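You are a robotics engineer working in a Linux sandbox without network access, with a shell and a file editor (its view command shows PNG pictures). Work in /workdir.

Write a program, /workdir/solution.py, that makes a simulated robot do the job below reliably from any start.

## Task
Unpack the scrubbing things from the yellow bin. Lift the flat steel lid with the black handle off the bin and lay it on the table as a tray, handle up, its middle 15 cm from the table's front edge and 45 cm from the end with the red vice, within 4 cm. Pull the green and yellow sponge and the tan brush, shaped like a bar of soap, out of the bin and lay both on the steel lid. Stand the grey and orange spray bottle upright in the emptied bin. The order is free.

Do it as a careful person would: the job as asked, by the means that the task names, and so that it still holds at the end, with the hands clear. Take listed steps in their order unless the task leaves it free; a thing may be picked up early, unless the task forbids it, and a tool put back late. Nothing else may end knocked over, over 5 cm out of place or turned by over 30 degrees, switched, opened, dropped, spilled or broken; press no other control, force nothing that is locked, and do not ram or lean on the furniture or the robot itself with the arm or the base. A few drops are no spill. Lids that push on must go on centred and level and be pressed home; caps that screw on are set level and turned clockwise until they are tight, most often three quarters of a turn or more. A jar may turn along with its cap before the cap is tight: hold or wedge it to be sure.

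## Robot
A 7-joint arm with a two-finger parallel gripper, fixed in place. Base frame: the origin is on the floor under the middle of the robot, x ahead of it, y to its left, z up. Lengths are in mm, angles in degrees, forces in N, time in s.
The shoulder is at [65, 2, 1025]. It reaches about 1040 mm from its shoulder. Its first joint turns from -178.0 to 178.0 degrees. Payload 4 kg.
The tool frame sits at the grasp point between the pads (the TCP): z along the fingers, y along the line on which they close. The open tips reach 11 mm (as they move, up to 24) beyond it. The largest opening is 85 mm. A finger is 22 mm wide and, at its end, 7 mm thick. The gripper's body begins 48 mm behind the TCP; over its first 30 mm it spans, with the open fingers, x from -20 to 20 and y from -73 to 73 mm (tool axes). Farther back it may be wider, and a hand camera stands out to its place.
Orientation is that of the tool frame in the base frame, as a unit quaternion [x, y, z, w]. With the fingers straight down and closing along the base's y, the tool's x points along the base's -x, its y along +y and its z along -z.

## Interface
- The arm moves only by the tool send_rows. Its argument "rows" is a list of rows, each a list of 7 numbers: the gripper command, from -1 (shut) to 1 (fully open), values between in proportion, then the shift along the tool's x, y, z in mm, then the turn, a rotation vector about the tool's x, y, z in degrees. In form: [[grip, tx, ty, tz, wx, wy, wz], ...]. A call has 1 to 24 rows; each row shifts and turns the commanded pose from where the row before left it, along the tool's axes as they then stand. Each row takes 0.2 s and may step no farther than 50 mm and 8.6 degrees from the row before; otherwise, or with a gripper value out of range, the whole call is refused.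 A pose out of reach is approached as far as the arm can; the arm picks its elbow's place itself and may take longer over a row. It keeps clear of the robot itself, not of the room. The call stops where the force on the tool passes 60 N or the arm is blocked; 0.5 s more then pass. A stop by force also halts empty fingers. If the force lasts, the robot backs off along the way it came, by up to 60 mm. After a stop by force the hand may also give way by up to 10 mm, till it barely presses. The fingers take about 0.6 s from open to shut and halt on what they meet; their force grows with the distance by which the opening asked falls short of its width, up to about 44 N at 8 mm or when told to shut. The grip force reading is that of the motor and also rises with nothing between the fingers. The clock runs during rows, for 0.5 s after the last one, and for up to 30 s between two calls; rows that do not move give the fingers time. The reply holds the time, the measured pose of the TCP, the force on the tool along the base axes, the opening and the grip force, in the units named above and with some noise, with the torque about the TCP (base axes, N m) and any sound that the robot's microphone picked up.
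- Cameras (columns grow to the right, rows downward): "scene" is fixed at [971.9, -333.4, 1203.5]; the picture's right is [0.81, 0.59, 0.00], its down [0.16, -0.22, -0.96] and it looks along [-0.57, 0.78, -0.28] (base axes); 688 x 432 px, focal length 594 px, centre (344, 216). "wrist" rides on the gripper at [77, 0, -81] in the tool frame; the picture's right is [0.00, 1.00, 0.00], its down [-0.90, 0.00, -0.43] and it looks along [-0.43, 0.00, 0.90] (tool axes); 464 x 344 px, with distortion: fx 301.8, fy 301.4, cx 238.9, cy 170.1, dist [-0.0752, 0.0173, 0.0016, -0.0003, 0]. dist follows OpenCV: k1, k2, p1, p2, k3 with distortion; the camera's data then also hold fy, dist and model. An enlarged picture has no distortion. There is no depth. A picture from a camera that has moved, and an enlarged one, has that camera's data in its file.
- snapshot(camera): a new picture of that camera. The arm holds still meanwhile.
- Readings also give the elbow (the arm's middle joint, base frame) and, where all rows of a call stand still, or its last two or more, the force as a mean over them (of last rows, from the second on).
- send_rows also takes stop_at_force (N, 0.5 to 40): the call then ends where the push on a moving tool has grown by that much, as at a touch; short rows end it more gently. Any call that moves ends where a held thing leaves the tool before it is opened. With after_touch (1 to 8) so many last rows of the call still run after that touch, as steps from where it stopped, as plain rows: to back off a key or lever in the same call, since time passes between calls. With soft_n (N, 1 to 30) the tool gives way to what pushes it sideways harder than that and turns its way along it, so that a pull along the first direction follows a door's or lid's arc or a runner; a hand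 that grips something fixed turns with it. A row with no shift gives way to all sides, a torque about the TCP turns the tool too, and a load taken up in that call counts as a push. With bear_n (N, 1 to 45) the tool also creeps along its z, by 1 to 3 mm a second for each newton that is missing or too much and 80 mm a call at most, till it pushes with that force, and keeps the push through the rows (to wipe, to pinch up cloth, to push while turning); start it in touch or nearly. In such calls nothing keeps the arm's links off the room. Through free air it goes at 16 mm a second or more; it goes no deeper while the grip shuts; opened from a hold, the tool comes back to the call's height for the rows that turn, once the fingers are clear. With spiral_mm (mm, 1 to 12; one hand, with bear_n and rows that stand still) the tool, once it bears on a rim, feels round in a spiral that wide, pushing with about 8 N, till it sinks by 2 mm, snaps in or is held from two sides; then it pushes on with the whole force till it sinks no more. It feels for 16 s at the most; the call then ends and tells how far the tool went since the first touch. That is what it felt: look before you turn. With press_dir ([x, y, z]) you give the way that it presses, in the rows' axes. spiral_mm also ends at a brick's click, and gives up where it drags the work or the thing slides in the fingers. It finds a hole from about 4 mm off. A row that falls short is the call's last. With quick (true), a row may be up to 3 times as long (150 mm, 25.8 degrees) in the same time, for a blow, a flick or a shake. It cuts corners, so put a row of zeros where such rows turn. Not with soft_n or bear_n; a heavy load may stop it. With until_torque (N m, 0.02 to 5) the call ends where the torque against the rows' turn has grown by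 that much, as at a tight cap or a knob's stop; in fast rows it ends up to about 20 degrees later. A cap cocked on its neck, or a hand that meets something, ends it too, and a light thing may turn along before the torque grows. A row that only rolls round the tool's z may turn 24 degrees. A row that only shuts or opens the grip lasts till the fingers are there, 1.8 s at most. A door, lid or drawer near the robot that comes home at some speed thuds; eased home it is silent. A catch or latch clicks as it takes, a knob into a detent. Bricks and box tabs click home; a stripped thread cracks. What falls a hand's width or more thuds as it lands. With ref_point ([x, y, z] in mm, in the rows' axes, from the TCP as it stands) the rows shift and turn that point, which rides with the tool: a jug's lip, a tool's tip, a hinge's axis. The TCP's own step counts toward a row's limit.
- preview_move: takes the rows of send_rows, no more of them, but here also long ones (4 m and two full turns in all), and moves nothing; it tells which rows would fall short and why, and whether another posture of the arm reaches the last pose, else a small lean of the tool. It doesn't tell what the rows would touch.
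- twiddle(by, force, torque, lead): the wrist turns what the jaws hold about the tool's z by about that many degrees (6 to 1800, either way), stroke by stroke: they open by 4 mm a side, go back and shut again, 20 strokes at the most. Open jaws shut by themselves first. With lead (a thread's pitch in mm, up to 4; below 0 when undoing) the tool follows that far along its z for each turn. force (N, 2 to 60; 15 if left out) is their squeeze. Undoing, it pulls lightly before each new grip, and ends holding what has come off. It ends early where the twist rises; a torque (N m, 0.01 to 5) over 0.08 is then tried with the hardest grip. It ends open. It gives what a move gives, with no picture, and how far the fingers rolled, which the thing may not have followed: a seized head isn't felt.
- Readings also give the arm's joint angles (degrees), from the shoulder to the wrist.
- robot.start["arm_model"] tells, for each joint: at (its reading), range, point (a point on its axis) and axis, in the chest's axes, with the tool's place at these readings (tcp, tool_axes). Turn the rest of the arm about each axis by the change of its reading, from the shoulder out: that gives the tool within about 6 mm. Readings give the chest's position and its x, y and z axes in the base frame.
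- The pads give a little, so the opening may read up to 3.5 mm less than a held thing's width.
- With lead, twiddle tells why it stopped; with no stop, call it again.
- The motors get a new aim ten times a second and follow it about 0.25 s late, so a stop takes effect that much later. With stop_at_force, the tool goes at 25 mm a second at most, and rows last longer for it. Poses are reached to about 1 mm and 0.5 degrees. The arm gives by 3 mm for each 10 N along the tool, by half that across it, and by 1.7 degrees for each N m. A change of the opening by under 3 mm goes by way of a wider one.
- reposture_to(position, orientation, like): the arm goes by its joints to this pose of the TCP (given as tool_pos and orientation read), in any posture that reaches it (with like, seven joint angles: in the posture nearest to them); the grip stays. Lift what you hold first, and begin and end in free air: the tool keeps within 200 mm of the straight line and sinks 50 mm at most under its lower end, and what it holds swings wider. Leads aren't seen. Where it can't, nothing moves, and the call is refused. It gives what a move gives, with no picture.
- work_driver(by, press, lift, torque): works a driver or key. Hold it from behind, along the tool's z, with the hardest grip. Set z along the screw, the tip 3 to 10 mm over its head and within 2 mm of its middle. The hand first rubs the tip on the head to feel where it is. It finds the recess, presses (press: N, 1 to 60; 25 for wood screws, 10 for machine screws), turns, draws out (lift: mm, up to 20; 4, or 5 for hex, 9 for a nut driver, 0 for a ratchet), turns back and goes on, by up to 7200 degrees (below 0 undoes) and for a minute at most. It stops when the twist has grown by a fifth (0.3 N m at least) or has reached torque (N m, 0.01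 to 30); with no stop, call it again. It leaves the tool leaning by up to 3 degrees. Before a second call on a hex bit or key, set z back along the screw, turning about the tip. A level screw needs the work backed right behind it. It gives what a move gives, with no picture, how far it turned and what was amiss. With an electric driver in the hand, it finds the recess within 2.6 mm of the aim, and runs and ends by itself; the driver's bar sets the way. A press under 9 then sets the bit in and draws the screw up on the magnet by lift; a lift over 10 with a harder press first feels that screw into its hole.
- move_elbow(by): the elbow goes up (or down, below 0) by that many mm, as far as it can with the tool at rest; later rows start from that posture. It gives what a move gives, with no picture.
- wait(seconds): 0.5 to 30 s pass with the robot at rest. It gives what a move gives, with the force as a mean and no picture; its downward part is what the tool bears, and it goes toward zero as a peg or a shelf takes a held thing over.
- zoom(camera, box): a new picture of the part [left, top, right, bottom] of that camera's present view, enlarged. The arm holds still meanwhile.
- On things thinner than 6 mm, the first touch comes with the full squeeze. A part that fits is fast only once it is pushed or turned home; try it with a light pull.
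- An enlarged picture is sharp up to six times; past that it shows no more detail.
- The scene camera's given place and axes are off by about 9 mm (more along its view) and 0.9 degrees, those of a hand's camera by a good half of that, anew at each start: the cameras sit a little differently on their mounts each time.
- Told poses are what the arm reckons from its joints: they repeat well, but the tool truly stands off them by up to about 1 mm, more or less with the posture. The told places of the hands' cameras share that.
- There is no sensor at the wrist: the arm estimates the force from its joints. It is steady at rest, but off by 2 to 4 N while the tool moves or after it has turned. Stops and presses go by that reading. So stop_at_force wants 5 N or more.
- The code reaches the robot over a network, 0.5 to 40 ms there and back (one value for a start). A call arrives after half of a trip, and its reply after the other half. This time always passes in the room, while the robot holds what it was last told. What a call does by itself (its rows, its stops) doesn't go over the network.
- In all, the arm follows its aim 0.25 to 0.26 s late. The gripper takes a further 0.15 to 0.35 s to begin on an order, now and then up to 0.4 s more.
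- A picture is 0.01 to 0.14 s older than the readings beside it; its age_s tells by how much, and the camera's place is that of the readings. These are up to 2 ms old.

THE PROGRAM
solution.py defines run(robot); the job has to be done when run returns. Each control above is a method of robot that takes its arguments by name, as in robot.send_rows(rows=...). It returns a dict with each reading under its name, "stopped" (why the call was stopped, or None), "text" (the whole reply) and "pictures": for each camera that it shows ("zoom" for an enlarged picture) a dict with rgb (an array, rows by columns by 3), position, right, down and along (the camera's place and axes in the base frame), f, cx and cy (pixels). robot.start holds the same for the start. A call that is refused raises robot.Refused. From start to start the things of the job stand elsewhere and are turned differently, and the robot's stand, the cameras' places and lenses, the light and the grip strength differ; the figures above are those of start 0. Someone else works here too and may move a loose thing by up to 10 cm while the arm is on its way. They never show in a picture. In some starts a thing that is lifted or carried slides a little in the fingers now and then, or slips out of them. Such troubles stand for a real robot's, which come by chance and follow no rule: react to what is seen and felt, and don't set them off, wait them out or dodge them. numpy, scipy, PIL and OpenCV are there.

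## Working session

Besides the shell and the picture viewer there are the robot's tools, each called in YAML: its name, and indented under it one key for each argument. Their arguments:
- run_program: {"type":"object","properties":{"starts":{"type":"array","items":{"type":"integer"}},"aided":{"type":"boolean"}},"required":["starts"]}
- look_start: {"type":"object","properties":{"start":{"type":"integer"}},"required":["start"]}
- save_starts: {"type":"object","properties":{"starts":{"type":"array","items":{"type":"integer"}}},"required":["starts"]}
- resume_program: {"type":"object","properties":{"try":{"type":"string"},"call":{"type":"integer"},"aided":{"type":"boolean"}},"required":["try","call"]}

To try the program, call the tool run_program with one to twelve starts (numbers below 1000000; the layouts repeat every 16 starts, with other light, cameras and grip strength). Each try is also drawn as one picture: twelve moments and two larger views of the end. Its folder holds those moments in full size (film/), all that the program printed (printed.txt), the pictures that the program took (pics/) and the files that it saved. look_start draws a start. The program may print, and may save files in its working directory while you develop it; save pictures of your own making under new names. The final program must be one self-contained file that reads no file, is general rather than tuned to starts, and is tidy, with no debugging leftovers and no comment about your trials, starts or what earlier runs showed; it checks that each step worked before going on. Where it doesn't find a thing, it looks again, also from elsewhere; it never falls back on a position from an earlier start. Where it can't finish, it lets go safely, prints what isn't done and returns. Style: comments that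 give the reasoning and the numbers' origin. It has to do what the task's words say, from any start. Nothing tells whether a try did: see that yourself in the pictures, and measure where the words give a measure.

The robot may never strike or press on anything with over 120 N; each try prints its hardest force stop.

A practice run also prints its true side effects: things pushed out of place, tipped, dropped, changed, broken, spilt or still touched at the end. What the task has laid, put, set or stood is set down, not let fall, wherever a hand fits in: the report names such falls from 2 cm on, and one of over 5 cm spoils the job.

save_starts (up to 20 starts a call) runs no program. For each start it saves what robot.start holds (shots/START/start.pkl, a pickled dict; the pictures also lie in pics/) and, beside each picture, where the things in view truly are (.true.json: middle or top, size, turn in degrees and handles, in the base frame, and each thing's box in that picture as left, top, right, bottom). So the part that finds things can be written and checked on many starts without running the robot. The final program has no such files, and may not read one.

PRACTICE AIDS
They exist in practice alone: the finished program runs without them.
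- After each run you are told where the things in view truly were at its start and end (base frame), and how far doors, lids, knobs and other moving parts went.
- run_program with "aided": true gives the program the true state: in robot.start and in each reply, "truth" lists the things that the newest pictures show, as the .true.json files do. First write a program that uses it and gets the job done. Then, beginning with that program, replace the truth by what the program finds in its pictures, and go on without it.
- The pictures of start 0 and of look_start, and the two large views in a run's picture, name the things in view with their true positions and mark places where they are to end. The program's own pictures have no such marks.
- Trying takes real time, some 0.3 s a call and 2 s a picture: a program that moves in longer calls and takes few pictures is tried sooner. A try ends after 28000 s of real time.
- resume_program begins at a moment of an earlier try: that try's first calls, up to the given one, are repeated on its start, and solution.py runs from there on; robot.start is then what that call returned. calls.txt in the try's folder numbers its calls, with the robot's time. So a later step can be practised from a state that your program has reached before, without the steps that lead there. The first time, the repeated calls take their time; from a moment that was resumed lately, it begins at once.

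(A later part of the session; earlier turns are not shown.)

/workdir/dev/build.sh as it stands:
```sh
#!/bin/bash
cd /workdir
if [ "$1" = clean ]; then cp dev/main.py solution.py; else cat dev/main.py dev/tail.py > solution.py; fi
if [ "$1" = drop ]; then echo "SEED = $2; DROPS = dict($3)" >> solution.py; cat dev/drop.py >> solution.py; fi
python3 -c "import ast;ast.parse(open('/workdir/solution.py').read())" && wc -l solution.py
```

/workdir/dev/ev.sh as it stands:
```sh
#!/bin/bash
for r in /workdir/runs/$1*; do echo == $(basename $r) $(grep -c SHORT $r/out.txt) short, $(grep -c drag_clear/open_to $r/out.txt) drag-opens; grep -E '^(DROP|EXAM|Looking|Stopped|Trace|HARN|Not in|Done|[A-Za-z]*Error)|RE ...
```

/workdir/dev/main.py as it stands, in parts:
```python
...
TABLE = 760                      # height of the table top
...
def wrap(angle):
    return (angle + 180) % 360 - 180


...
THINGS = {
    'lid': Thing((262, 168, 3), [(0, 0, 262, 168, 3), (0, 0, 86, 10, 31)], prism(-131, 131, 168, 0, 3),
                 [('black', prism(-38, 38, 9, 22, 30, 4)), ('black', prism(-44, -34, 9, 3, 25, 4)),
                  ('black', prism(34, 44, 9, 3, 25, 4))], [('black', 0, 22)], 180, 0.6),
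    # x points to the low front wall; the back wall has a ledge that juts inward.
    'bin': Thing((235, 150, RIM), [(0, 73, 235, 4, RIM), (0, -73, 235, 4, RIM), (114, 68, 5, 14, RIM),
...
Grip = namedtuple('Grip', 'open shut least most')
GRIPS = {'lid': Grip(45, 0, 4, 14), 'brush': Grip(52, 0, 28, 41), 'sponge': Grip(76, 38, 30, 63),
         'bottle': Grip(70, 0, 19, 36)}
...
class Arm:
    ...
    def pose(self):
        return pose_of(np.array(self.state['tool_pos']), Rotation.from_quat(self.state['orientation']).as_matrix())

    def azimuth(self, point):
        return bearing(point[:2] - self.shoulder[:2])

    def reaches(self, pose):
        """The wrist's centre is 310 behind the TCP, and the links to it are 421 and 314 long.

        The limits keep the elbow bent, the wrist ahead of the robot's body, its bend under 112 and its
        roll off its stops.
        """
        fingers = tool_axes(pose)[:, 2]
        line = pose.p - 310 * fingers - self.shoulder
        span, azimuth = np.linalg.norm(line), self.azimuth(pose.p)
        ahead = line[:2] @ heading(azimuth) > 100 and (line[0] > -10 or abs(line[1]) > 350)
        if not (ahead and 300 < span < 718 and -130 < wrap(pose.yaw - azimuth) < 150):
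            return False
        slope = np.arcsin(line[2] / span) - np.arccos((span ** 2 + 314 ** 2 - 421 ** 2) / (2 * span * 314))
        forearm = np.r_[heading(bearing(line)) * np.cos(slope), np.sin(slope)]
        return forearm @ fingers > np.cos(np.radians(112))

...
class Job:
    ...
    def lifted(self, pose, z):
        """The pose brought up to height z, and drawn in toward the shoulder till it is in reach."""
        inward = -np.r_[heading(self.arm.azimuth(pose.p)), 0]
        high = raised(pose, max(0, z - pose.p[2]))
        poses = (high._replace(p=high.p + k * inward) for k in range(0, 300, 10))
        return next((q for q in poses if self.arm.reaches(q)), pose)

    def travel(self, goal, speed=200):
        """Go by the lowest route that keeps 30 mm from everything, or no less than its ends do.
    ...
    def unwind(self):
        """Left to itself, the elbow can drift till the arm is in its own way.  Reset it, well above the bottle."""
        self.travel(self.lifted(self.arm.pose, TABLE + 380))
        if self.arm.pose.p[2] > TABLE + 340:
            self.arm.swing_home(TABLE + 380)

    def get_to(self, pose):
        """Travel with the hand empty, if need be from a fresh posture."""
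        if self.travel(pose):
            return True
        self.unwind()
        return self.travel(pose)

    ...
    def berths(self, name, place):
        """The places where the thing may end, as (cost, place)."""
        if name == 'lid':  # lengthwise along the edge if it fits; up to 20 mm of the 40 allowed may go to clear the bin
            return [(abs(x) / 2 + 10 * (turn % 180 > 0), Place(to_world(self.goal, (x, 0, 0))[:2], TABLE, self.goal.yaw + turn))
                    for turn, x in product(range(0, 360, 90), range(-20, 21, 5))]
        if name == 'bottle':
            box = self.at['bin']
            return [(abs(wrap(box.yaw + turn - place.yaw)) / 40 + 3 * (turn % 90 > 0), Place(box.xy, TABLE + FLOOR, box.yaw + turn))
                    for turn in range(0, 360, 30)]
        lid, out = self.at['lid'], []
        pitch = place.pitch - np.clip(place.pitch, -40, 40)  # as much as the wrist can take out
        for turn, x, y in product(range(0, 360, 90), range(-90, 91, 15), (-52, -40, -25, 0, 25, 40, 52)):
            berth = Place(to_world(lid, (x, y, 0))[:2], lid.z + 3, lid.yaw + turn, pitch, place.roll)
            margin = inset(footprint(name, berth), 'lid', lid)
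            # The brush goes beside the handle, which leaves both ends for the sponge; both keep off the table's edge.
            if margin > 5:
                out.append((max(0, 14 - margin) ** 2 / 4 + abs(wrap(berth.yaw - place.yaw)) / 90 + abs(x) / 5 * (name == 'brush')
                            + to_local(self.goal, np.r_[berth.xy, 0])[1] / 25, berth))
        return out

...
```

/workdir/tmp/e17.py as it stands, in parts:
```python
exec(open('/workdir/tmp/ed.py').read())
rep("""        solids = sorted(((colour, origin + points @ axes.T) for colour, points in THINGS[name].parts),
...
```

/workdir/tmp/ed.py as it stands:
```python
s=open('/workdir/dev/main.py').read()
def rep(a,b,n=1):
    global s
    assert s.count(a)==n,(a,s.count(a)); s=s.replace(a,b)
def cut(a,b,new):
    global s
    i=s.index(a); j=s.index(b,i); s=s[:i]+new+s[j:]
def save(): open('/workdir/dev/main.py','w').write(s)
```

```bash
cd /workdir; cat > tmp/e18.py <<'EOF'
exec(open('/workdir/tmp/ed.py').read())
rep('''    def reaches(self, pose):
''','''    def wound_up(self):
        """With the elbow on top the first joint points at the hand.  Far from that, its stop comes near."""
        return abs(wrap(self.state['joint angles'][0] - self.azimuth(self.pose.p))) > 75

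    def reaches(self, pose):
''')
rep('''        """Left to itself, the elbow can drift till the arm is in its own way.  Reset it, well above the bottle."""
        self.travel(self.lifted(self.arm.pose, TABLE + 380))
        if self.arm.pose.p[2] > TABLE + 340:
''','''        """Left to itself, the elbow can drift till the arm is in its own way.  Reset it, above the bottle."""
        self.travel(self.lifted(self.arm.pose, TABLE + 380))
        if self.arm.pose.p[2] > TABLE + 300:  # the bottle's 225, the tips' 24 and the 50 that the hand may sink
''')
rep('''        if self.travel(pose):
            return True
        self.unwind()
''','''        if not self.arm.wound_up() and self.travel(pose):
            return True
        self.unwind()
''')
save()
EOF
python3 tmp/e18.py; awk '/DROP brush 0.43/{f=1} f' runs/016_start4/out.txt | cut -c1-210 | grep -v ' pic ' | head -60
```

```text
DROP brush 0.43 Pose(p=array([419.2, 545.6, 950. ]), yaw=np.float64(55.609564282422596), lean=2.895617233092082, roll=47.46906629928495)
  #318 t=753.5 carry/deliver/open_to [418.7, 545.7, 950.1] F [0.6, 1.1, 0.9] w 85.1 0.1 [ 26  64 -35  42 -16  84  12]  
      truth sponge [338.0, 623.0, 782.0] -> [331.0, 631.0, 782.0] None None rel [ -88.   85. -168.]
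      truth parts brush [409.0, 547.0, 942.0] -> [350.0, 568.0, 781.0] -135.0 54 rel [ -69.   22. -169.]
  #319 t=755.1 carry/deliver [418.7, 545.7, 950.1] F [0.4, 0.9, 1.1] w 85.1 0.0 [ 26  64 -35  42 -16  84  12]  
  #320 t=756.6 open_to [418.7, 545.7, 950.1] F [0.4, 1.0, 1.0] w 58.5 0.1 [ 26  64 -35  42 -16  84  12]  
  #321 t=757.3  [418.7, 545.7, 950.1] F [0.6, 1.0, 1.0] w 58.5 0.0 [ 26  64 -35  42 -16  84  12]  
Looking again: the brush left the fingers.
  #322 t=759.6 unwind/travel [397.1, 513.2, 1140.2] F [-1.8, 2.7, -0.3] w 58.5 0.1 [ 28  54 -37  28 -19 103  -2]  
  #323 REPOSTURE [345.5, 434.0, 1139.9] [55 15 -2 74  0 73  0] 
  #324 t=764.9 find/look/travel [242.3, 622.7, 1128.5] F [-0.5, 0.9, 1.2] w 58.5 0.1 [71 36 -7 44  5 82 -2]  
  #325 t=766.6 find/look/open_to [242.2, 622.6, 1129.5] F [-1.3, 1.3, 1.3] w 85.1 0.1 [71 36 -7 44  5 82 -2]  
    locate lid 885 0.45 (396 556 z885 y55 p0 r0) true ([256.0, 666.0, 776.0], -45.0)
    locate lid 760 0.89 (256 667 z760 y135 p0 r0) true ([256.0, 666.0, 776.0], -45.0)
  #327 t=772.7 find/find/look/travel [362.0, 284.5, 1088.2] F [-0.8, 4.1, 1.6] w 85.1 0.2 [ 52 -13   7 128   7  19  -7]  
  #329 t=775.0 find/find/look/travel [468.2, 384.0, 1128.9] F [-2.6, 2.3, 0.3] w 85.1 0.0 [51 21 13 68 -6 73  4]  
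    locate bin 760 0.70 (503 417 z760 y236 p0 r0) true ([503.0, 416.0, 822.0], -34.0)
  #331 t=780.7 find/search/look/travel [392.8, 505.7, 1208.9] F [-1.5, 0.1, -0.7] w 85.1 0.0 [60 31  8 36 -5 95  2]  
  #333 t=785.1 find/search/examine/examine/look/travel [408.6, 462.3, 1015.6] F [0.4, 2.6, 4.2] w 85.1 0.1 [ 26  35 -15  76 -30  67  92]  
  #335 t=792.0 find/search/examine/examine/look/travel [223.1, 556.2, 1015.7] F [-1.7, 2.5, 0.3] w 85.1 0.1 [ 97  34   9  77  33  68 -94]  
  #337 t=794.9 find/search/examine/examine/look/travel [328.1, 529.7, 1043.8] F [-1.4, 3.2, 0.8] w 85.1 0.1 [ 53  28 -16  74   9  61  -7]  
    free brush 0.58 (347 572 z760 y45 p-0 r0)
    free brush 0.58 (347 572 z760 y45 p-0 r-0)
    free brush 0.58 (347 572 z760 y43 p0 r-1)
    free brush 0.58 (347 572 z760 y45 p-0 r-0)
    free brush 0.55 (351 568 z760 y45 p-0 r-61)
EXAM brush (349 573 z762 y50 p0 r0) (347 572 z760 y45 p0 r0) true (350, 568, 781, -135.0, 54)
  #339 t=805.7 take/approach/travel [332.2, 555.4, 888.2] F [0.7, 3.4, 1.9] w 85.1 0.1 [ 57  50 -13  60   9  70 -10]  
  #340 t=807.4 take/open_to [331.8, 555.0, 888.1] F [0.9, 3.4, 1.1] w 52.4 0.0 [ 57  50 -13  61   9  70 -10]  
    still 0.64 [-3.  0.  0.] 0.0
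  #342 t=811.1 take/feel [331.4, 554.8, 826.7] F [-2.3, -1.8, 2.2] w 52.4 0.0 [ 57  53 -13  65  10  62 -10]  
    still 0.56 [-4.  0.  0.] -1.2
  #344 t=813.5 take/feel [331.9, 555.5, 788.1] F [1.3, 0.0, -0.9] w 52.4 0.1 [ 57  56 -12  66  10  57 -11]  
      truth bath lid [256.0, 666.0, 776.0] -> [253.0, 669.0, 776.0] -45.0 0 rel [-79. 114. -12.]
      truth parts brush [350.0, 568.0, 781.0] -> [352.0, 567.0, 780.0] -135.0 12 rel [20. 12. -8.]
  #345 t=815.6 take/open_to [331.3, 556.2, 788.6] F [1.4, -0.6, 0.3] w 37.2 19.6 [ 58  56 -12  66  10  58 -11]  
      truth bath lid [253.0, 669.0, 776.0] -> [233.0, 684.0, 776.0] -43.0 0 rel [-98. 128. -13.]
      truth sponge [330.0, 632.0, 782.0] -> [313.0, 647.0, 782.0] None None rel [-18.  91.  -7.]
      truth parts brush [352.0, 567.0, 780.0] -> [345.0, 576.0, 779.0] -121.0 10 rel [ 14.  20. -10.]
  #346 t=816.7 take/open_to [331.3, 556.2, 788.6] F [1.5, -0.6, 0.5] w 37.2 20.2 [ 58  56 -12  66  10  58 -11]  
  #347 t=818.4 carry [332.0, 555.1, 828.4] F [1.5, -1.2, -4.3] w 37.2 19.5 [ 57  53 -13  65  10  62 -10]  
      truth parts brush [345.0, 576.0, 779.0] -> [345.0, 575.0, 819.0] -121.0 10 rel [13. 20. -9.]
  #348 t=820.5 carry [331.5, 554.6, 888.0] F [1.3, -0.4, -3.5] w 37.2 19.4 [ 57  49 -13  62   9  69 -10]  
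      truth parts brush [345.0, 575.0, 819.0] -> [345.0, 574.0, 879.0] -121.0 10 rel [14. 19. -9.]
  #349 t=825.6 carry/deliver/deliver/travel [235.7, 614.6, 890.6] F [1.2, -3.3, -2.0] w 37.2 19.9 [ 63  56 -28  51  23  77  50]  
      truth parts brush [345.0, 574.0, 879.0] -> [220.0, 632.0, 882.0] -45.0 12 rel [-16.  17.  -9.]
    locate lid 885 0.10 (251 662 z885 y135 p0 r0) true ([233.0, 684.0, 776.0], -43.0)
    locate lid 760 0.34 (235 682 z760 y136 p0 r0) true ([233.0, 684.0, 776.0], -43.0)
  #351 t=833.1 carry/deliver/deliver/set_down/feel [235.8, 614.1, 801.6] F [-0.3, 1.6, 1.5] w 37.2 19.3 [ 62  60 -27  58  24  66  48] stopped in row 23: the force on the tool changed by as much as was asked; th
      truth parts brush [220.0, 632.0, 882.0] -> [220.0, 632.0, 793.0] -45.0 12 rel [-16.  18.  -9.]
  #352 t=834.4 carry/deliver/deliver/set_down/feel [235.4, 614.8, 794.6] F [0.5, 0.3, 1.4] w 37.2 19.6 [ 63  61 -26  59  25  65  48] stopped in row 4: the force on the tool changed by as much as was asked; the 
      truth parts brush [220.0, 632.0, 793.0] -> [219.0, 632.0, 785.0] -45.0 12 rel [-16.  17. -10.]
  #353 t=835.6 carry/deliver/deliver/set_down/feel [235.1, 614.7, 793.9] F [-0.2, -0.6, -1.8] w 36.9 18.6 [ 63  61 -26  59  25  65  48] stopped in row 3: the force on the tool changed by as much as was asked; t
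      truth parts brush [219.0, 632.0, 785.0] -> [219.0, 632.0, 785.0] -45.0 9 rel [-16.  17.  -9.]
  #354 t=837.1 open_to [235.2, 614.7, 794.0] F [-0.5, -0.1, -1.1] w 51.7 0.1 [ 63  61 -26  59  25  65  48]  
      truth sponge [313.0, 647.0, 782.0] -> [318.0, 650.0, 782.0] None None rel [ 83.  35. -12.]
      truth parts brush [219.0, 632.0, 785.0] -> [219.0, 632.0, 783.0] -45.0 0 rel [-16.  17. -11.]
  #355 t=839.9  [235.6, 615.5, 935.1] F [0.2, -0.4, -1.4] w 51.7 0.0 [ 64  53 -28  47  22  83  51]  
  #356 t=842.8 find/look/travel [243.1, 620.0, 1130.3] F [-0.9, 2.6, -3.2] w 51.7 0.1 [ 66  36 -18  44  12  83  -5]  
  #357 t=844.3 find/look/open_to [243.2, 620.2, 1129.8] F [0.7, 3.6, -2.6] w 85.1 0.1 [ 66  36 -18  44  12  83  -5]  
```

```bash
cd /workdir; cat > tmp/e19.py <<'EOF'
exec(open('/workdir/tmp/ed.py').read())
rep("Grip(45, 0, 4, 14)","Grip(34, 0, 4, 14)")
rep("""        for turn, x, y in product(range(0, 360, 90), range(-90, 91, 15), (-52, -40, -25, 0, 25, 40, 52)):
""","""        for turn, x, side in product(range(0, 360, 90), range(-90, 91, 15), (-1, 0, 1)):
            y = side * (70 - THINGS[name].size[turn % 180 == 0] / 2)  # 14 mm in from the plate's edge
""")
save()
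EOF
python3 tmp/e19.py; cat tmp/pl.py; dev/build.sh
```

```text
import sys
sys.path.insert(0,'/workdir/tmp')
from t5 import *
import re
class R: 
    start=dict(tool_pos=[400,300,1100],orientation=[0,1,0,0],gripper_width=85); Refused=KeyError
def job(r,k):
    D=load(r); name,rough,i0,i1,at=D['exams'][k]; j=M.Job(R); j.at={n:M.Place(*v) for n,v in at.items()}; j.bottle_seen=True
    g=re.search(r'GOAL \[ *([\d.]+) +([\d.]+)',open('/workdir/runs/'+r+'/out.txt').read()); j.goal=M.Place(np.array([float(g[1]),float(g[2])]),760,135)
    j.grip=M.grip_for(name,j.at[name]); return j,name,j.at[name]
def fq(q): return '[%.0f %.0f %.0f y%.0f l%.0f r%.0f]'%(*q.p,*q[1:])
if __name__=='__main__':
    j,name,p=job('015_start0',6); print(f(p),f(j.at['bin']),M.to_local(j.at['bin'],M.on_thing(name,p,[(0,0,0),(0,0,145),(0,0,209)])))
    G=j.grasps(name,p); print(len(G))
    for c,room,q in G[:6]: print('%.1f %.1f'%(c,room),fq(q))
    print(sorted((round(g[1],1) for g in G))[-5:])
    j,name,p=job('015_start4',11); print(f(p),M.to_local(j.at['bin'],np.r_[p.xy,0]),M.to_local(j.at['bin'],np.r_[j.at['sponge'].xy,0]),j.grip,p.yaw-j.at['bin'].yaw)
    for turn in range(0,360,45):
        o=[]
        for L in (15,30,45,60):
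            e=p._replace(xy=p.xy+L*M.heading(j.at['bin'].yaw+turn)); out=M.footprint(name,e); G=j.grasps(name,e)
            o.append('in%3.0f cl%3.0f c%3.0f r%3.0f'%(M.inset(out,'bin',j.at['bin']),M.clearances(out,M.columns('sponge',j.at['sponge'])).min(),G[0][0],G[0][1]))
        print(turn,' | '.join(o))
1480 solution.py
```

run_program:
  starts: [2,10,12,13]
  aided: true

```text
start 2: the program ran to its end; ended at 395 s after 181 calls; force stops 0; side effects: none; picture: runs/017_start2/film.png
truly, at the start (base frame, mm): bath lid middle [459.0, 362.0, 901.0], turned -139.0 degrees; sponge middle [414.0, 322.0, 780.0]; degreaser spray middle [596.0, 273.0, 872.0], turned -175.0 degrees; degreaser spray trigger middle [627.0, 276.0, 940.0], turned to -0.0 degrees (shut 0.0, open 20.0)
truly, at the end (base frame, mm): bath lid middle [190.0, 656.0, 776.0], turned -45.0 degrees; sponge middle [235.0, 575.0, 782.0]; parts brush middle [225.0, 692.0, 783.0], turned 136.0 degrees; degreaser spray middle [453.0, 358.0, 876.0], turned -138.0 degrees; degreaser spray trigger middle [476.0, 378.0, 944.0], turned to -0.0 degrees (shut 0.0, open 20.0); parts bin middle [447.0, 352.0, 822.0], turned -49.0 degrees
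truly, parts that move: degreaser spray trigger turns from 0 (shut) to 20 (open) degrees: -0 at the start, -0 to -0 on the way, -0 at the end; hollow-ended pulley turns from 0 (shut) to 360 (open) degrees: 0 at the start, 0 to 0 on the way, 0 at the end; pinion turns from 0 (shut) to 360 (open) degrees: -0 at the start, -0 to -0 on the way, -0 at the end; pinion turns from 0 (shut) to 360 (open) degrees: -0 at the start, -0 to -0 on the way, -0 at the end; pinion turns from 0 (shut) to 360 (open) degrees: -0 at the start, -0 to -0 on the way, -0 at the end; pinion turns from 0 (shut) to 360 (open) degrees: -0 at the start, -0 to -0 on the way, -0 at the end; brass gear turns from 0 (shut) to 360 (open) degrees: 0 at the start, 0 to 0 on the way, 0 at the end; motor bell turns from 0 (shut) to 360 (open) degrees: 0.1 at the start, 0.1 to 0.1 on the way, 0.1 at the end
Looking again: the brush left the fingers.
Done: the lid is on the table with the brush and the sponge on it, and the bottle stands in the bin.
GOAL [191.6 654.9] true [191. 658.]

start 10: the program ran to its end; ended at 622 s after 245 calls; force stops 0; side effects: none; picture: runs/017_start10/film.png
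truly, at the start (base frame, mm): bath lid middle [369.0, 404.0, 901.0], turned -19.0 degrees; parts brush middle [331.0, 417.0, 781.0], turned -19.0 degrees; degreaser spray middle [627.0, 230.0, 872.0], turned -141.0 degrees; parts bin middle [383.0, 399.0, 822.0], turned 71.0 degrees
truly, at the end (base frame, mm): bath lid middle [161.0, 687.0, 776.0], turned 135.0 degrees; table front strip top [445.0, 375.0, 760.0], turned -45.0 degrees; sponge middle [208.0, 607.0, 782.0]; parts brush middle [199.0, 725.0, 783.0], turned -45.0 degrees; degreaser spray middle [360.0, 427.0, 876.0], turned -108.0 degrees; degreaser spray trigger middle [369.0, 457.0, 944.0], turned to -0.0 degrees (shut 0.0, open 20.0); parts bin middle [356.0, 420.0, 822.0], turned 72.0 degrees
truly, parts that move: degreaser spray trigger turns from 0 (shut) to 20 (open) degrees: -0 at the start, -0 to -0 on the way, -0 at the end; hollow-ended pulley turns from 0 (shut) to 360 (open) degrees: 0 at the start, 0 to 0 on the way, 0 at the end; pinion turns from 0 (shut) to 360 (open) degrees: -0 at the start, -0 to -0 on the way, -0 at the end; motor bell turns from 0 (shut) to 360 (open) degrees: 0.1 at the start, 0.1 to 0.1 on the way, 0.1 at the end; brass gear turns from 0 (shut) to 360 (open) degrees: 0 at the start, 0 to 0 on the way, 0 at the end; large flanged pulley turns from 0 (shut) to 360 (open) degrees: 0 at the start, 0 to 0 on the way, 0 at the end; vice jaw slides from 0 (shut) to 80 (open) mm: 0 at the start, 0 to 0 on the way, 0 at the end; motor shaft turns from 0 (shut) to 360 (open) degrees: -0 at the start, -0 to -0 on the way, -0 at the end
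Looking again: the bottle left the fingers.
Done: the lid is on the table with the brush and the sponge on it, and the bottle stands in the bin.
GOAL [152.9 694.4] true [156. 693.]

start 12: the program ran to its end; ended at 338 s after 150 calls; force stops 0; side effects: none; picture: runs/017_start12/film.png
truly, at the start (base frame, mm): bath lid middle [387.0, 334.0, 901.0], turned 142.0 degrees; sponge middle [340.0, 371.0, 780.0]; parts brush middle [419.0, 309.0, 781.0], turned 142.0 degrees; degreaser spray middle [580.0, 64.0, 872.0], turned 147.0 degrees; parts bin middle [375.0, 343.0, 822.0], turned -128.0 degrees; rubber stamp middle [311.0, 707.0, 794.0], turned -45.0 degrees
truly, at the end (base frame, mm): bath lid middle [184.0, 588.0, 776.0], turned 136.0 degrees; table front strip top [481.0, 269.0, 760.0], turned -45.0 degrees; sponge middle [103.0, 635.0, 782.0]; parts brush middle [219.0, 628.0, 783.0], turned 136.0 degrees; degreaser spray middle [380.0, 341.0, 876.0], turned 143.0 degrees; degreaser spray trigger middle [404.0, 323.0, 944.0], turned to -0.0 degrees (shut 0.0, open 20.0); parts bin middle [375.0, 343.0, 822.0], turned -128.0 degrees
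truly, parts that move: degreaser spray trigger turns from 0 (shut) to 20 (open) degrees: -0 at the start, -0 to -0 on the way, -0 at the end; hollow-ended pulley turns from 0 (shut) to 360 (open) degrees: 0 at the start, 0 to 0 on the way, 0 at the end; pinion turns from 0 (shut) to 360 (open) degrees: -0 at the start, -0 to -0 on the way, -0 at the end; brass gear turns from 0 (shut) to 360 (open) degrees: 0 at the start, 0 to 0 on the way, 0 at the end; motor bell turns from 0 (shut) to 360 (open) degrees: 0.1 at the start, 0.1 to 0.1 on the way, 0.1 at the end; large flanged pulley turns from 0 (shut) to 360 (open) degrees: 0 at the start, 0 to 0 on the way, 0 at the end; vice jaw slides from 0 (shut) to 80 (open) mm: 0 at the start, 0 to 0 on the way, 0 at the end; parts scale tare button slides from 0 (shut) to 2 (open) mm: -0 at the start, -0 to -0 on the way, -0 at the end
Done: the lid is on the table with the brush and the sponge on it, and the bottle stands in the bin.
GOAL [184.  588.3] true [191. 587.]

start 13: the program ran to its end; ended at 559 s after 248 calls; force stops 0; side effects: none; picture: runs/017_start13/film.png
truly, at the start (base frame, mm): bath lid middle [425.0, 480.0, 901.0], turned -48.0 degrees; table front strip top [445.0, 375.0, 760.0], turned -45.0 degrees; sponge middle [465.0, 436.0, 780.0]; parts brush middle [398.0, 510.0, 781.0], turned -48.0 degrees; degreaser spray middle [674.0, 182.0, 872.0], turned -164.0 degrees; degreaser spray trigger middle [704.0, 191.0, 940.0], turned to -0.0 degrees (shut 0.0, open 20.0); parts bin middle [435.0, 469.0, 822.0], turned 42.0 degrees
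truly, at the end (base frame, mm): bath lid middle [166.0, 685.0, 776.0], turned -45.0 degrees; table front strip top [445.0, 375.0, 760.0], turned -45.0 degrees; sponge middle [183.0, 613.0, 782.0]; parts brush middle [246.0, 679.0, 783.0], turned -45.0 degrees; degreaser spray middle [444.0, 475.0, 876.0], turned -138.0 degrees; degreaser spray trigger middle [467.0, 496.0, 944.0], turned to -0.0 degrees (shut 0.0, open 20.0); parts bin middle [435.0, 469.0, 822.0], turned 42.0 degrees; brushed motor middle [498.0, 596.0, 779.0], turned 136.0 degrees; brushless motor middle [475.0, 663.0, 775.0], turned -138.0 degrees; motor bell middle [464.0, 676.0, 774.0], turned to 0.1 degrees (shut 0.0, open 360.0)
truly, parts that move: degreaser spray trigger turns from 0 (shut) to 20 (open) degrees: -0 at the start, -0 to -0 on the way, -0 at the end; hollow-ended pulley turns from 0 (shut) to 360 (open) degrees: 0 at the start, 0 to 0 on the way, 0 at the end; pinion turns from 0 (shut) to 360 (open) degrees: -0 at the start, -0 to -0 on the way, -0 at the end; brass gear turns from 0 (shut) to 360 (open) degrees: 0 at the start, 0 to 0 on the way, 0 at the end; pinion turns from 0 (shut) to 360 (open) degrees: -0 at the start, -0 to -0 on the way, -0 at the end; pinion turns from 0 (shut) to 360 (open) degrees: -0 at the start, -0 to -0 on the way, -0 at the end; motor bell turns from 0 (shut) to 360 (open) degrees: 0.1 at the start, 0.1 to 0.1 on the way, 0.1 at the end; large flanged pulley turns from 0 (shut) to 360 (open) degrees: 0 at the start, 0 to 0 on the way, 0 at the end
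h left the fingers.
Looking again: the brush left the fingers.
Done: the lid is on the table with the brush and the sponge on it, and the bottle stands in the bin.
GOAL [158.8 692.8] true [155. 693.]
```

```bash
cd /workdir; dev/ev.sh 017; for r in runs/017*; do echo $r $(grep -c REPOSTURE $r/out.txt) repostures; done; grep -n -B2 -A3 'left the fingers' runs/017_start13/out.txt | cut -c1-200 | head -60
```

```text
== 017_start10 6 short, 0 drag-opens
  E bottle (494 404 z760 y40 p-4 r-55) true (495, 409, 846, -140.0, 53)
  E bottle (571 317 z760 y38 p0 r0) true (577, 322, 872, -142.0, 0)
Done
== 017_start12 1 short, 0 drag-opens
Done
== 017_start13 0 short, 1 drag-opens
  > the brush is no longer where it was seen.
  E brush (278 589 z760 y121 p0 r-180) true (278, 587, 781, 122.0, 174)
  E brush (287 577 z760 y120 p0 r-180) true (286, 576, 781, 121.0, 175)
Done
== 017_start2 0 short, 0 drag-opens
  E brush (366 696 z760 y104 p0 r-180) true (367, 696, 777, 103.0, 180)
Done
runs/017_start10 6 repostures
runs/017_start12 1 repostures
runs/017_start13 4 repostures
runs/017_start2 4 repostures
159-  #110 t=240.3 open_to [274.2, 567.7, 946.6] F [-0.2, -0.1, 1.0] w 51.7 0.2 [ 86  48  40  58 -29  82 -99]  
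160-  #111 t=241.0  [274.2, 567.6, 946.6] F [-0.2, -0.2, 1.0] w 51.7 0.1 [ 86  48  40  58 -29  82 -99]  
161:Looking again: the brush left the fingers.
162-  #112 t=243.4 unwind/travel [263.8, 539.1, 1139.8] F [-1.8, 1.2, 0.3] w 51.7 0.0 [  79   43   38   28  -27  113 -107]  
163-  #113 REPOSTURE [320.1, 450.5, 1140.3] [61 15  1 74  0 72  0] 
164-  #114 t=252.3 find/look/travel [157.7, 635.8, 1128.6] F [0.0, 0.4, 0.7] w 51.7 0.0 [78 35 -7 46  4 82 -2]  
--
249-  #168 t=372.3 open_to [277.4, 589.1, 883.3] F [-0.4, 1.2, -2.3] w 60.1 0.1 [ 53  56 -39  58  31  74  34]  
250-  #169 t=374.1  [277.5, 588.8, 935.5] F [-0.5, 1.4, -0.3] w 60.1 0.1 [ 54  53 -40  53  30  80  36]  
251:Looking again: the brush left the fingers.
252-  #170 t=376.6 unwind/travel [263.4, 551.0, 1139.6] F [-0.9, -0.7, 0.7] w 60.1 0.1 [ 60  46 -39  25  27 111  42]  
253-  #171 REPOSTURE [320.2, 450.0, 1140.8] [59 15 -1 74  0 73  0] 
254-  #172 t=382.2 find/look/travel [158.4, 637.9, 1128.6] F [0.8, 0.4, 1.0] w 60.1 0.0 [78 35 -9 45  6 82 -3]  
```

View /workdir/runs/017_start10/film.png

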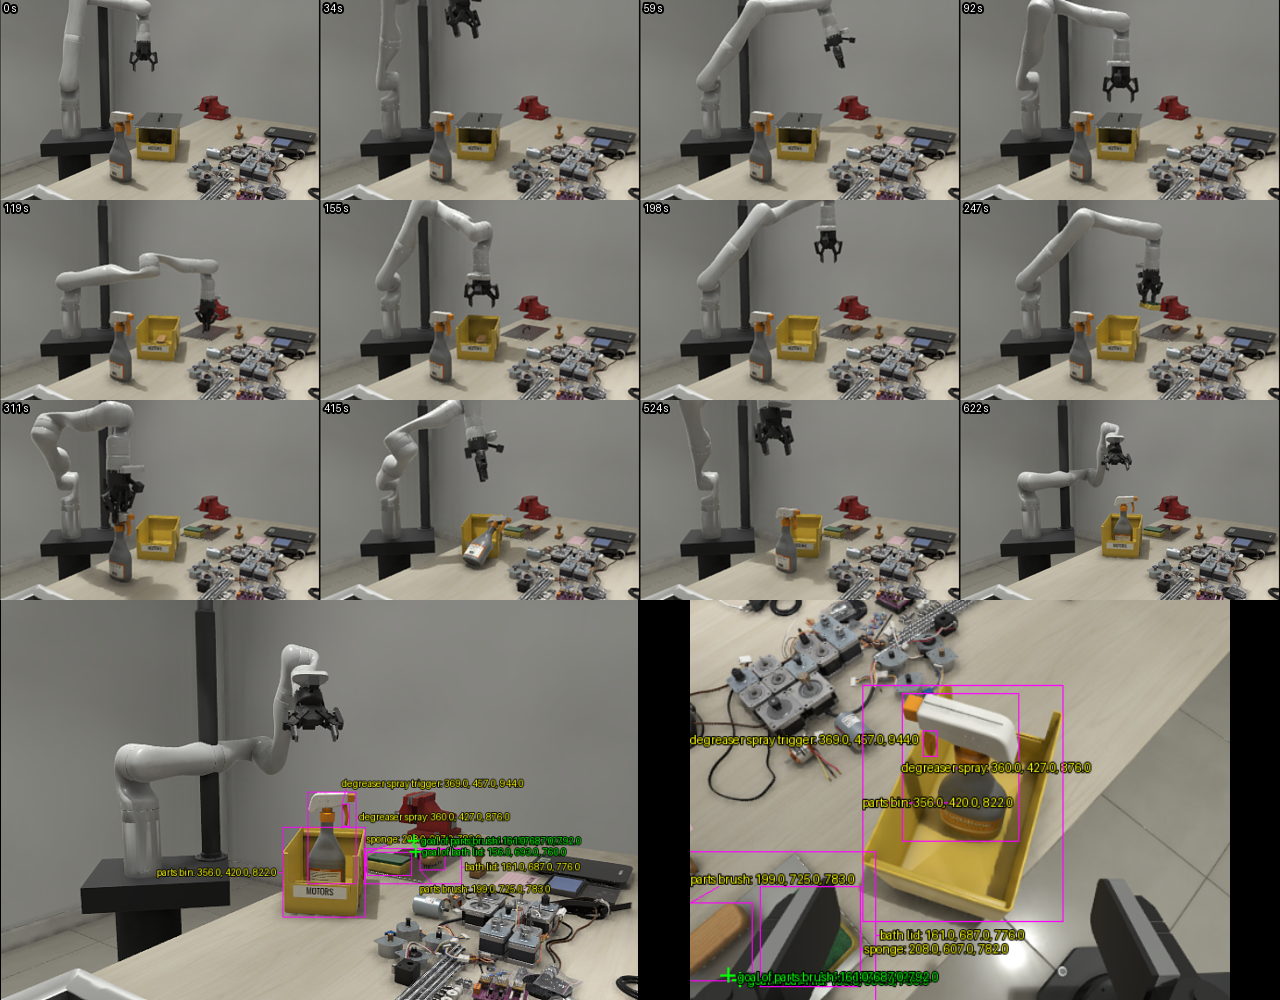

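```bash
cd /workdir; grep -n 'truth parts bin' runs/017_start1[03]/out.txt | cut -c1-200; sed -n '225,250p;275,320p' runs/017_start13/out.txt | grep -v ' pic ' | cut -c1-200; grep -B1 SHORT runs/017_start1[02]/out.txt | cut -c1-260
```

```text
runs/017_start10/out.txt:206:      truth parts bin [383.0, 399.0, 822.0] -> [356.0, 420.0, 822.0] 72.0 0 rel [-178.  131. -295.]
  #154 t=338.5 find/search/examine/examine/look/travel [154.1, 553.7, 1015.0] F [1.0, 1.9, -1.8] w 85.3 0.0 [  94   33   -9   79   43   72 -102]  
  #156 t=341.5 find/search/examine/examine/look/travel [261.8, 541.7, 1043.6] F [1.9, 0.6, -1.2] w 85.3 0.0 [ 48  29 -34  77  20  62 -14]  
    free brush 0.83 (278 587 z760 y121 p-3 r174)
    free brush 0.83 (278 588 z760 y121 p-3 r174)
    free brush 0.69 (278 587 z760 y121 p0 r-0)
    free brush 0.83 (278 587 z760 y121 p-3 r174)
    free brush 0.83 (278 588 z760 y122 p-2 r175)
EXAM brush (277 587 z762 y120 p0 r180) (278 589 z760 y121 p0 r-180) true (278, 587, 781, 122.0, 174)
  #158 t=355.5 take/approach/travel [277.4, 589.4, 887.6] F [0.9, 2.3, -1.6] w 85.3 0.1 [ 53  55 -39  58  31  74  34]  
  #159 t=357.0 take/open_to [277.5, 589.3, 887.7] F [1.2, 2.3, -1.9] w 60.3 0.1 [ 53  55 -39  58  31  74  34]  
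    still 0.69 [-0.  1.  0.] 1.2
  #161 t=360.7 take/feel [277.5, 589.1, 825.7] F [0.4, -0.8, -0.4] w 60.3 0.0 [ 53  59 -38  62  33  66  32]  
    still 0.53 [0. 1. 0.] 0.0
  #163 t=363.1 take/feel [278.4, 589.0, 788.6] F [-0.1, 0.2, -0.5] w 60.3 0.0 [ 53  62 -36  64  34  63  32]  
  #164 t=364.6 take/open_to [278.2, 589.0, 788.7] F [-0.3, 0.1, -0.3] w 36.0 35.9 [ 53  62 -36  64  34  63  32]  
  #165 t=365.8 take/open_to [278.2, 589.0, 788.7] F [-0.2, 0.1, -0.4] w 36.0 36.1 [ 53  62 -36  64  34  63  32]  
  #166 t=368.4 carry [277.7, 588.6, 827.7] F [0.4, 1.1, 0.1] w 28.0 37.0 [ 53  59 -38  63  34  66  32]  
      truth parts brush [279.0, 588.0, 781.0] -> [278.0, 588.0, 788.0] 121.0 179 rel [  0.  -1. -40.]
  #167 t=370.5 carry [277.4, 589.1, 883.0] F [-0.1, 1.4, -2.2] w 0.0 29.4 [ 53  56 -39  58  31  74  34] stopped in row 8: the held thing left the tool; the commanded pose is now the measured one 
      truth parts brush [278.0, 588.0, 788.0] -> [286.0, 576.0, 781.0] 121.0 175 rel [   9.  -13. -102.]
  #168 t=372.3 open_to [277.4, 589.1, 883.3] F [-0.4, 1.2, -2.3] w 60.1 0.1 [ 53  56 -39  58  31  74  34]  
  #169 t=374.1  [277.5, 588.8, 935.5] F [-0.5, 1.4, -0.3] w 60.1 0.1 [ 54  53 -40  53  30  80  36]  
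    free brush 0.81 (286 576 z760 y120 p-2 r174)
    free brush 0.66 (287 575 z760 y121 p-0 r0)
    free brush 0.81 (286 576 z760 y120 p-2 r174)
    free brush 0.81 (286 576 z760 y120 p-2 r174)
EXAM brush (286 575 z762 y120 p0 r180) (287 577 z760 y120 p0 r-180) true (286, 576, 781, 121.0, 175)
  #188 t=425.5 take/approach/travel [285.0, 580.0, 888.4] F [1.4, 0.2, 0.9] w 85.3 0.0 [ 57  56 -36  53  32  81  34]  
  #189 t=427.0 take/open_to [284.9, 579.5, 887.9] F [0.3, -0.6, 0.8] w 60.1 0.1 [ 57  56 -36  53  32  80  34]  
    still 0.65 [0. 1. 0.] 1.2
  #191 t=430.6 take/feel [285.2, 579.1, 826.1] F [-1.5, -0.2, 0.0] w 60.1 0.1 [ 56  60 -34  58  33  72  32]  
    still 0.58 [1. 1. 0.] 1.2
  #193 t=433.1 take/feel [284.9, 578.5, 788.1] F [1.1, 1.5, -0.5] w 60.1 0.1 [ 56  63 -34  60  35  69  30]  
  #194 t=435.1 take/open_to [284.7, 579.4, 788.5] F [0.5, 1.4, -0.1] w 36.4 37.3 [ 56  63 -34  60  35  69  30]  
  #195 t=436.2 take/open_to [284.7, 579.4, 788.5] F [0.6, 1.4, -0.1] w 36.4 36.7 [ 56  63 -34  60  35  69  30]  
  #196 t=437.9 carry [285.2, 579.7, 828.5] F [0.3, 2.1, -1.6] w 36.4 36.7 [ 56  60 -35  58  34  74  31]  
      truth parts brush [286.0, 576.0, 781.0] -> [287.0, 577.0, 821.0] 120.0 175 rel [ 2. -3. -8.]
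  #197 t=440.1 carry [286.0, 578.8, 887.9] F [-1.3, 0.7, -0.9] w 36.4 36.7 [ 56  56 -36  53  32  81  34]  
      truth parts brush [287.0, 577.0, 821.0] -> [287.0, 576.0, 880.0] 121.0 175 rel [ 1. -3. -8.]
  #198 t=446.3 carry/deliver/travel [255.1, 656.7, 890.3] F [0.6, 0.3, -1.2] w 36.4 36.5 [ 68  64 -15  30  10  87 -87]  
      truth parts brush [287.0, 576.0, 880.0] -> [252.0, 657.0, 883.0] -10.0 175 rel [-3.  0. -7.]
  #199 t=448.2 carry/deliver/travel [247.0, 677.2, 890.5] F [0.5, 1.1, 0.3] w 36.4 36.5 [  71   65  -10   26    6   88 -120]  
      truth parts brush [252.0, 657.0, 883.0] -> [244.0, 680.0, 883.0] -44.0 175 rel [-3.  3. -8.]
    locate lid 885 0.12 (164 686 z885 y136 p0 r0) true ([166.0, 685.0, 776.0], -45.0)
    locate lid 760 0.55 (164 686 z760 y135 p0 r0) true ([166.0, 685.0, 776.0], -45.0)
  #201 t=455.1 carry/deliver/set_down/feel [247.9, 677.1, 793.6] F [-1.6, 0.9, -0.1] w 36.0 36.6 [  71   68   -9   37    5   73 -121] stopped in row 24: the force on the tool changed by as much as was
      truth parts brush [244.0, 680.0, 883.0] -> [245.0, 679.0, 786.0] -45.0 176 rel [-3.  2. -8.]
  #202 t=456.3 carry/deliver/set_down/feel [248.0, 676.4, 792.6] F [0.5, -0.2, -1.0] w 36.0 36.0 [  71   68   -9   37    5   74 -120] stopped in row 3: the force on the tool changed by as much as was 
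      truth parts brush [245.0, 679.0, 786.0] -> [246.0, 679.0, 785.0] -45.0 177 rel [-2.  3. -8.]
  #203 t=457.8 open_to [248.2, 676.4, 792.6] F [0.4, -0.6, -0.7] w 60.1 0.1 [  71   68   -9   37    5   73 -120]  
      truth parts brush [246.0, 679.0, 785.0] -> [246.0, 679.0, 783.0] -45.0 180 rel [ -2.   3. -10.]
  #204 t=460.6  [243.7, 667.2, 935.6] F [0.2, 0.2, -0.7] w 60.1 0.0 [  72   62   -8   25    4   92 -120]  
  #205 t=465.3 find/look/travel [159.3, 636.8, 1128.6] F [0.7, -1.8, 0.2] w 60.1 0.1 [ 72  36 -23  46  16  82  -7]  
  #206 t=467.0 find/look/open_to [159.3, 637.2, 1128.9] F [0.5, -1.4, 0.0] w 84.8 0.1 [ 72  36 -23  46  16  82  -7]  
    locate lid 885 0.23 (177 677 z885 y131 p0 r0) true ([166.0, 685.0, 776.0], -45.0)
    locate lid 760 0.97 (166 685 z760 y135 p0 r0) true ([166.0, 685.0, 776.0], -45.0)
    locate sponge 762 0.75 (182 614 z762 y140 p0 r0) true ([183.0, 613.0, 782.0], None)
    locate brush 762 0.67 (245 678 z762 y314 p0 r-180) true ([246.0, 679.0, 783.0], -45.0)
  #210 t=474.5 find/look/travel [316.7, 319.8, 1090.0] F [1.9, -1.2, 0.2] w 84.8 0.1 [ 43 -14  -6 128  -9  20   9]  
  #212 t=476.6 find/look/travel [405.2, 432.2, 1128.2] F [1.3, -0.1, -1.4] w 84.8 0.1 [ 44  20 -12  69   5  73  -4]  
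runs/017_start10/out.txt-  #81 t=193.3 find/look/travel [192.8, 699.9, 961.3] F [-1.5, 0.6, 0.0] w 52.8 0.0 [  75   69   16    3  -28  104 -104]  
runs/017_start10/out.txt:  SHORT [ 154.8  639.7 1129.2] [81.6 18.   0. ] [192.8 699.9 961.3] [-27.4 -11.5   0.5] [  75.   69.   16.    3.  -28.  104. -104.] 8] out of reach, approached as far as the arm can: row 4 (row 4: joint 4 at its end (1 is at the should
--
runs/017_start10/out.txt-  #83 t=195.4 find/look/travel [192.0, 697.3, 964.2] F [-0.9, 0.6, -0.4] w 52.8 0.1 [  75   70   17    2  -28  106 -103]  
runs/017_start10/out.txt:  SHORT [ 154.8  639.7 1129.2] [81.6 18.   0. ] [192.  697.3 964.2] [-25.  -10.9   0.8] [  75.   70.   17.    2.  -28.  106. -103.] 2] out of reach, approached as far as the arm can: row 2 (row 2: joint 4 at its end (1 is at the should
--
runs/017_start10/out.txt-  #163 t=414.6 stand_up/take/approach/travel [462.8, 397.5, 1074.4] F [0.6, -1.1, -1.4] w 84.8 0.1 [  17   68 -121   70  -89 -118  175]  
runs/017_start10/out.txt:  SHORT [ 462.5  414.6 1039.9] [118.3   2.4 -20.3] [ 462.8  397.5 1074.4] [ 84.6   9.3 -11.2] [  17.   68. -121.   70.  -89. -118.  175.] 0] out of reach, approached as far as the arm can: row 8 (row 8: joint 6, 7 at its end (1 is at t
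--
runs/017_start10/out.txt-  #165 t=416.3 stand_up/take/approach/travel [462.3, 396.5, 1073.7] F [1.7, -1.4, -0.1] w 84.8 0.0 [  17   68 -120   70  -89 -117  175]  
runs/017_start10/out.txt:  SHORT [ 462.5  414.6 1039.9] [118.3   2.4 -20.3] [ 462.3  396.5 1073.7] [ 84.5   9.3 -11.2] [  17.   68. -120.   70.  -89. -117.  175.] 9] out of reach, approached as far as the arm can: row 2 (row 2: joint 6, 7 at its end (1 is at t
runs/017_start10/out.txt-  #166 t=417.4 stand_up/take/approach/unwind/travel [461.3, 396.0, 1080.7] F [1.2, -1.2, -0.7] w 84.8 0.1 [  17   67 -120   69  -90 -118  176]  
runs/017_start10/out.txt:  SHORT [ 462.3  396.5 1140. ] [ 84.5   9.3 -11.2] [ 461.3  396.  1080.7] [ 84.5   9.3 -11.2] [  17.   67. -120.   69.  -90. -118.  176.] 1] out of reach, approached as far as the arm can: row 2 (row 2: joint 6, 7 at its end (1 is at t
--
runs/017_start10/out.txt-  #168 t=419.1 stand_up/take/approach/unwind/travel [459.9, 395.5, 1087.5] F [-0.2, -1.6, -0.5] w 84.8 0.1 [  17   66 -121   69  -90 -118  175]  
runs/017_start10/out.txt:  SHORT [ 462.3  396.5 1140. ] [ 84.5   9.3 -11.2] [ 459.9  395.5 1087.5] [ 84.1   9.6 -11.3] [  17.   66. -121.   69.  -90. -118.  175.] 9] out of reach, approached as far as the arm can: row 2 (row 2: joint 6, 7 at its end (1 is at t
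--
runs/017_start12/out.txt-  #147 t=333.3 find/look/travel [266.6, 295.5, 1095.9] F [-0.1, 2.4, -3.1] w 85.2 0.0 [  5 -31 -50 129   4  27 -36]  
runs/017_start12/out.txt:  SHORT [ 212.4  367.5 1095.9] [-7.4 51.   0. ] [ 266.6  295.5 1095.9] [27.5 51.  -0. ] [  5. -31. -50. 129.   4.  27. -36.] .1] out of reach, approached as far as the arm can: row 10 (row 10: the arm would meet the robot's body; short
```

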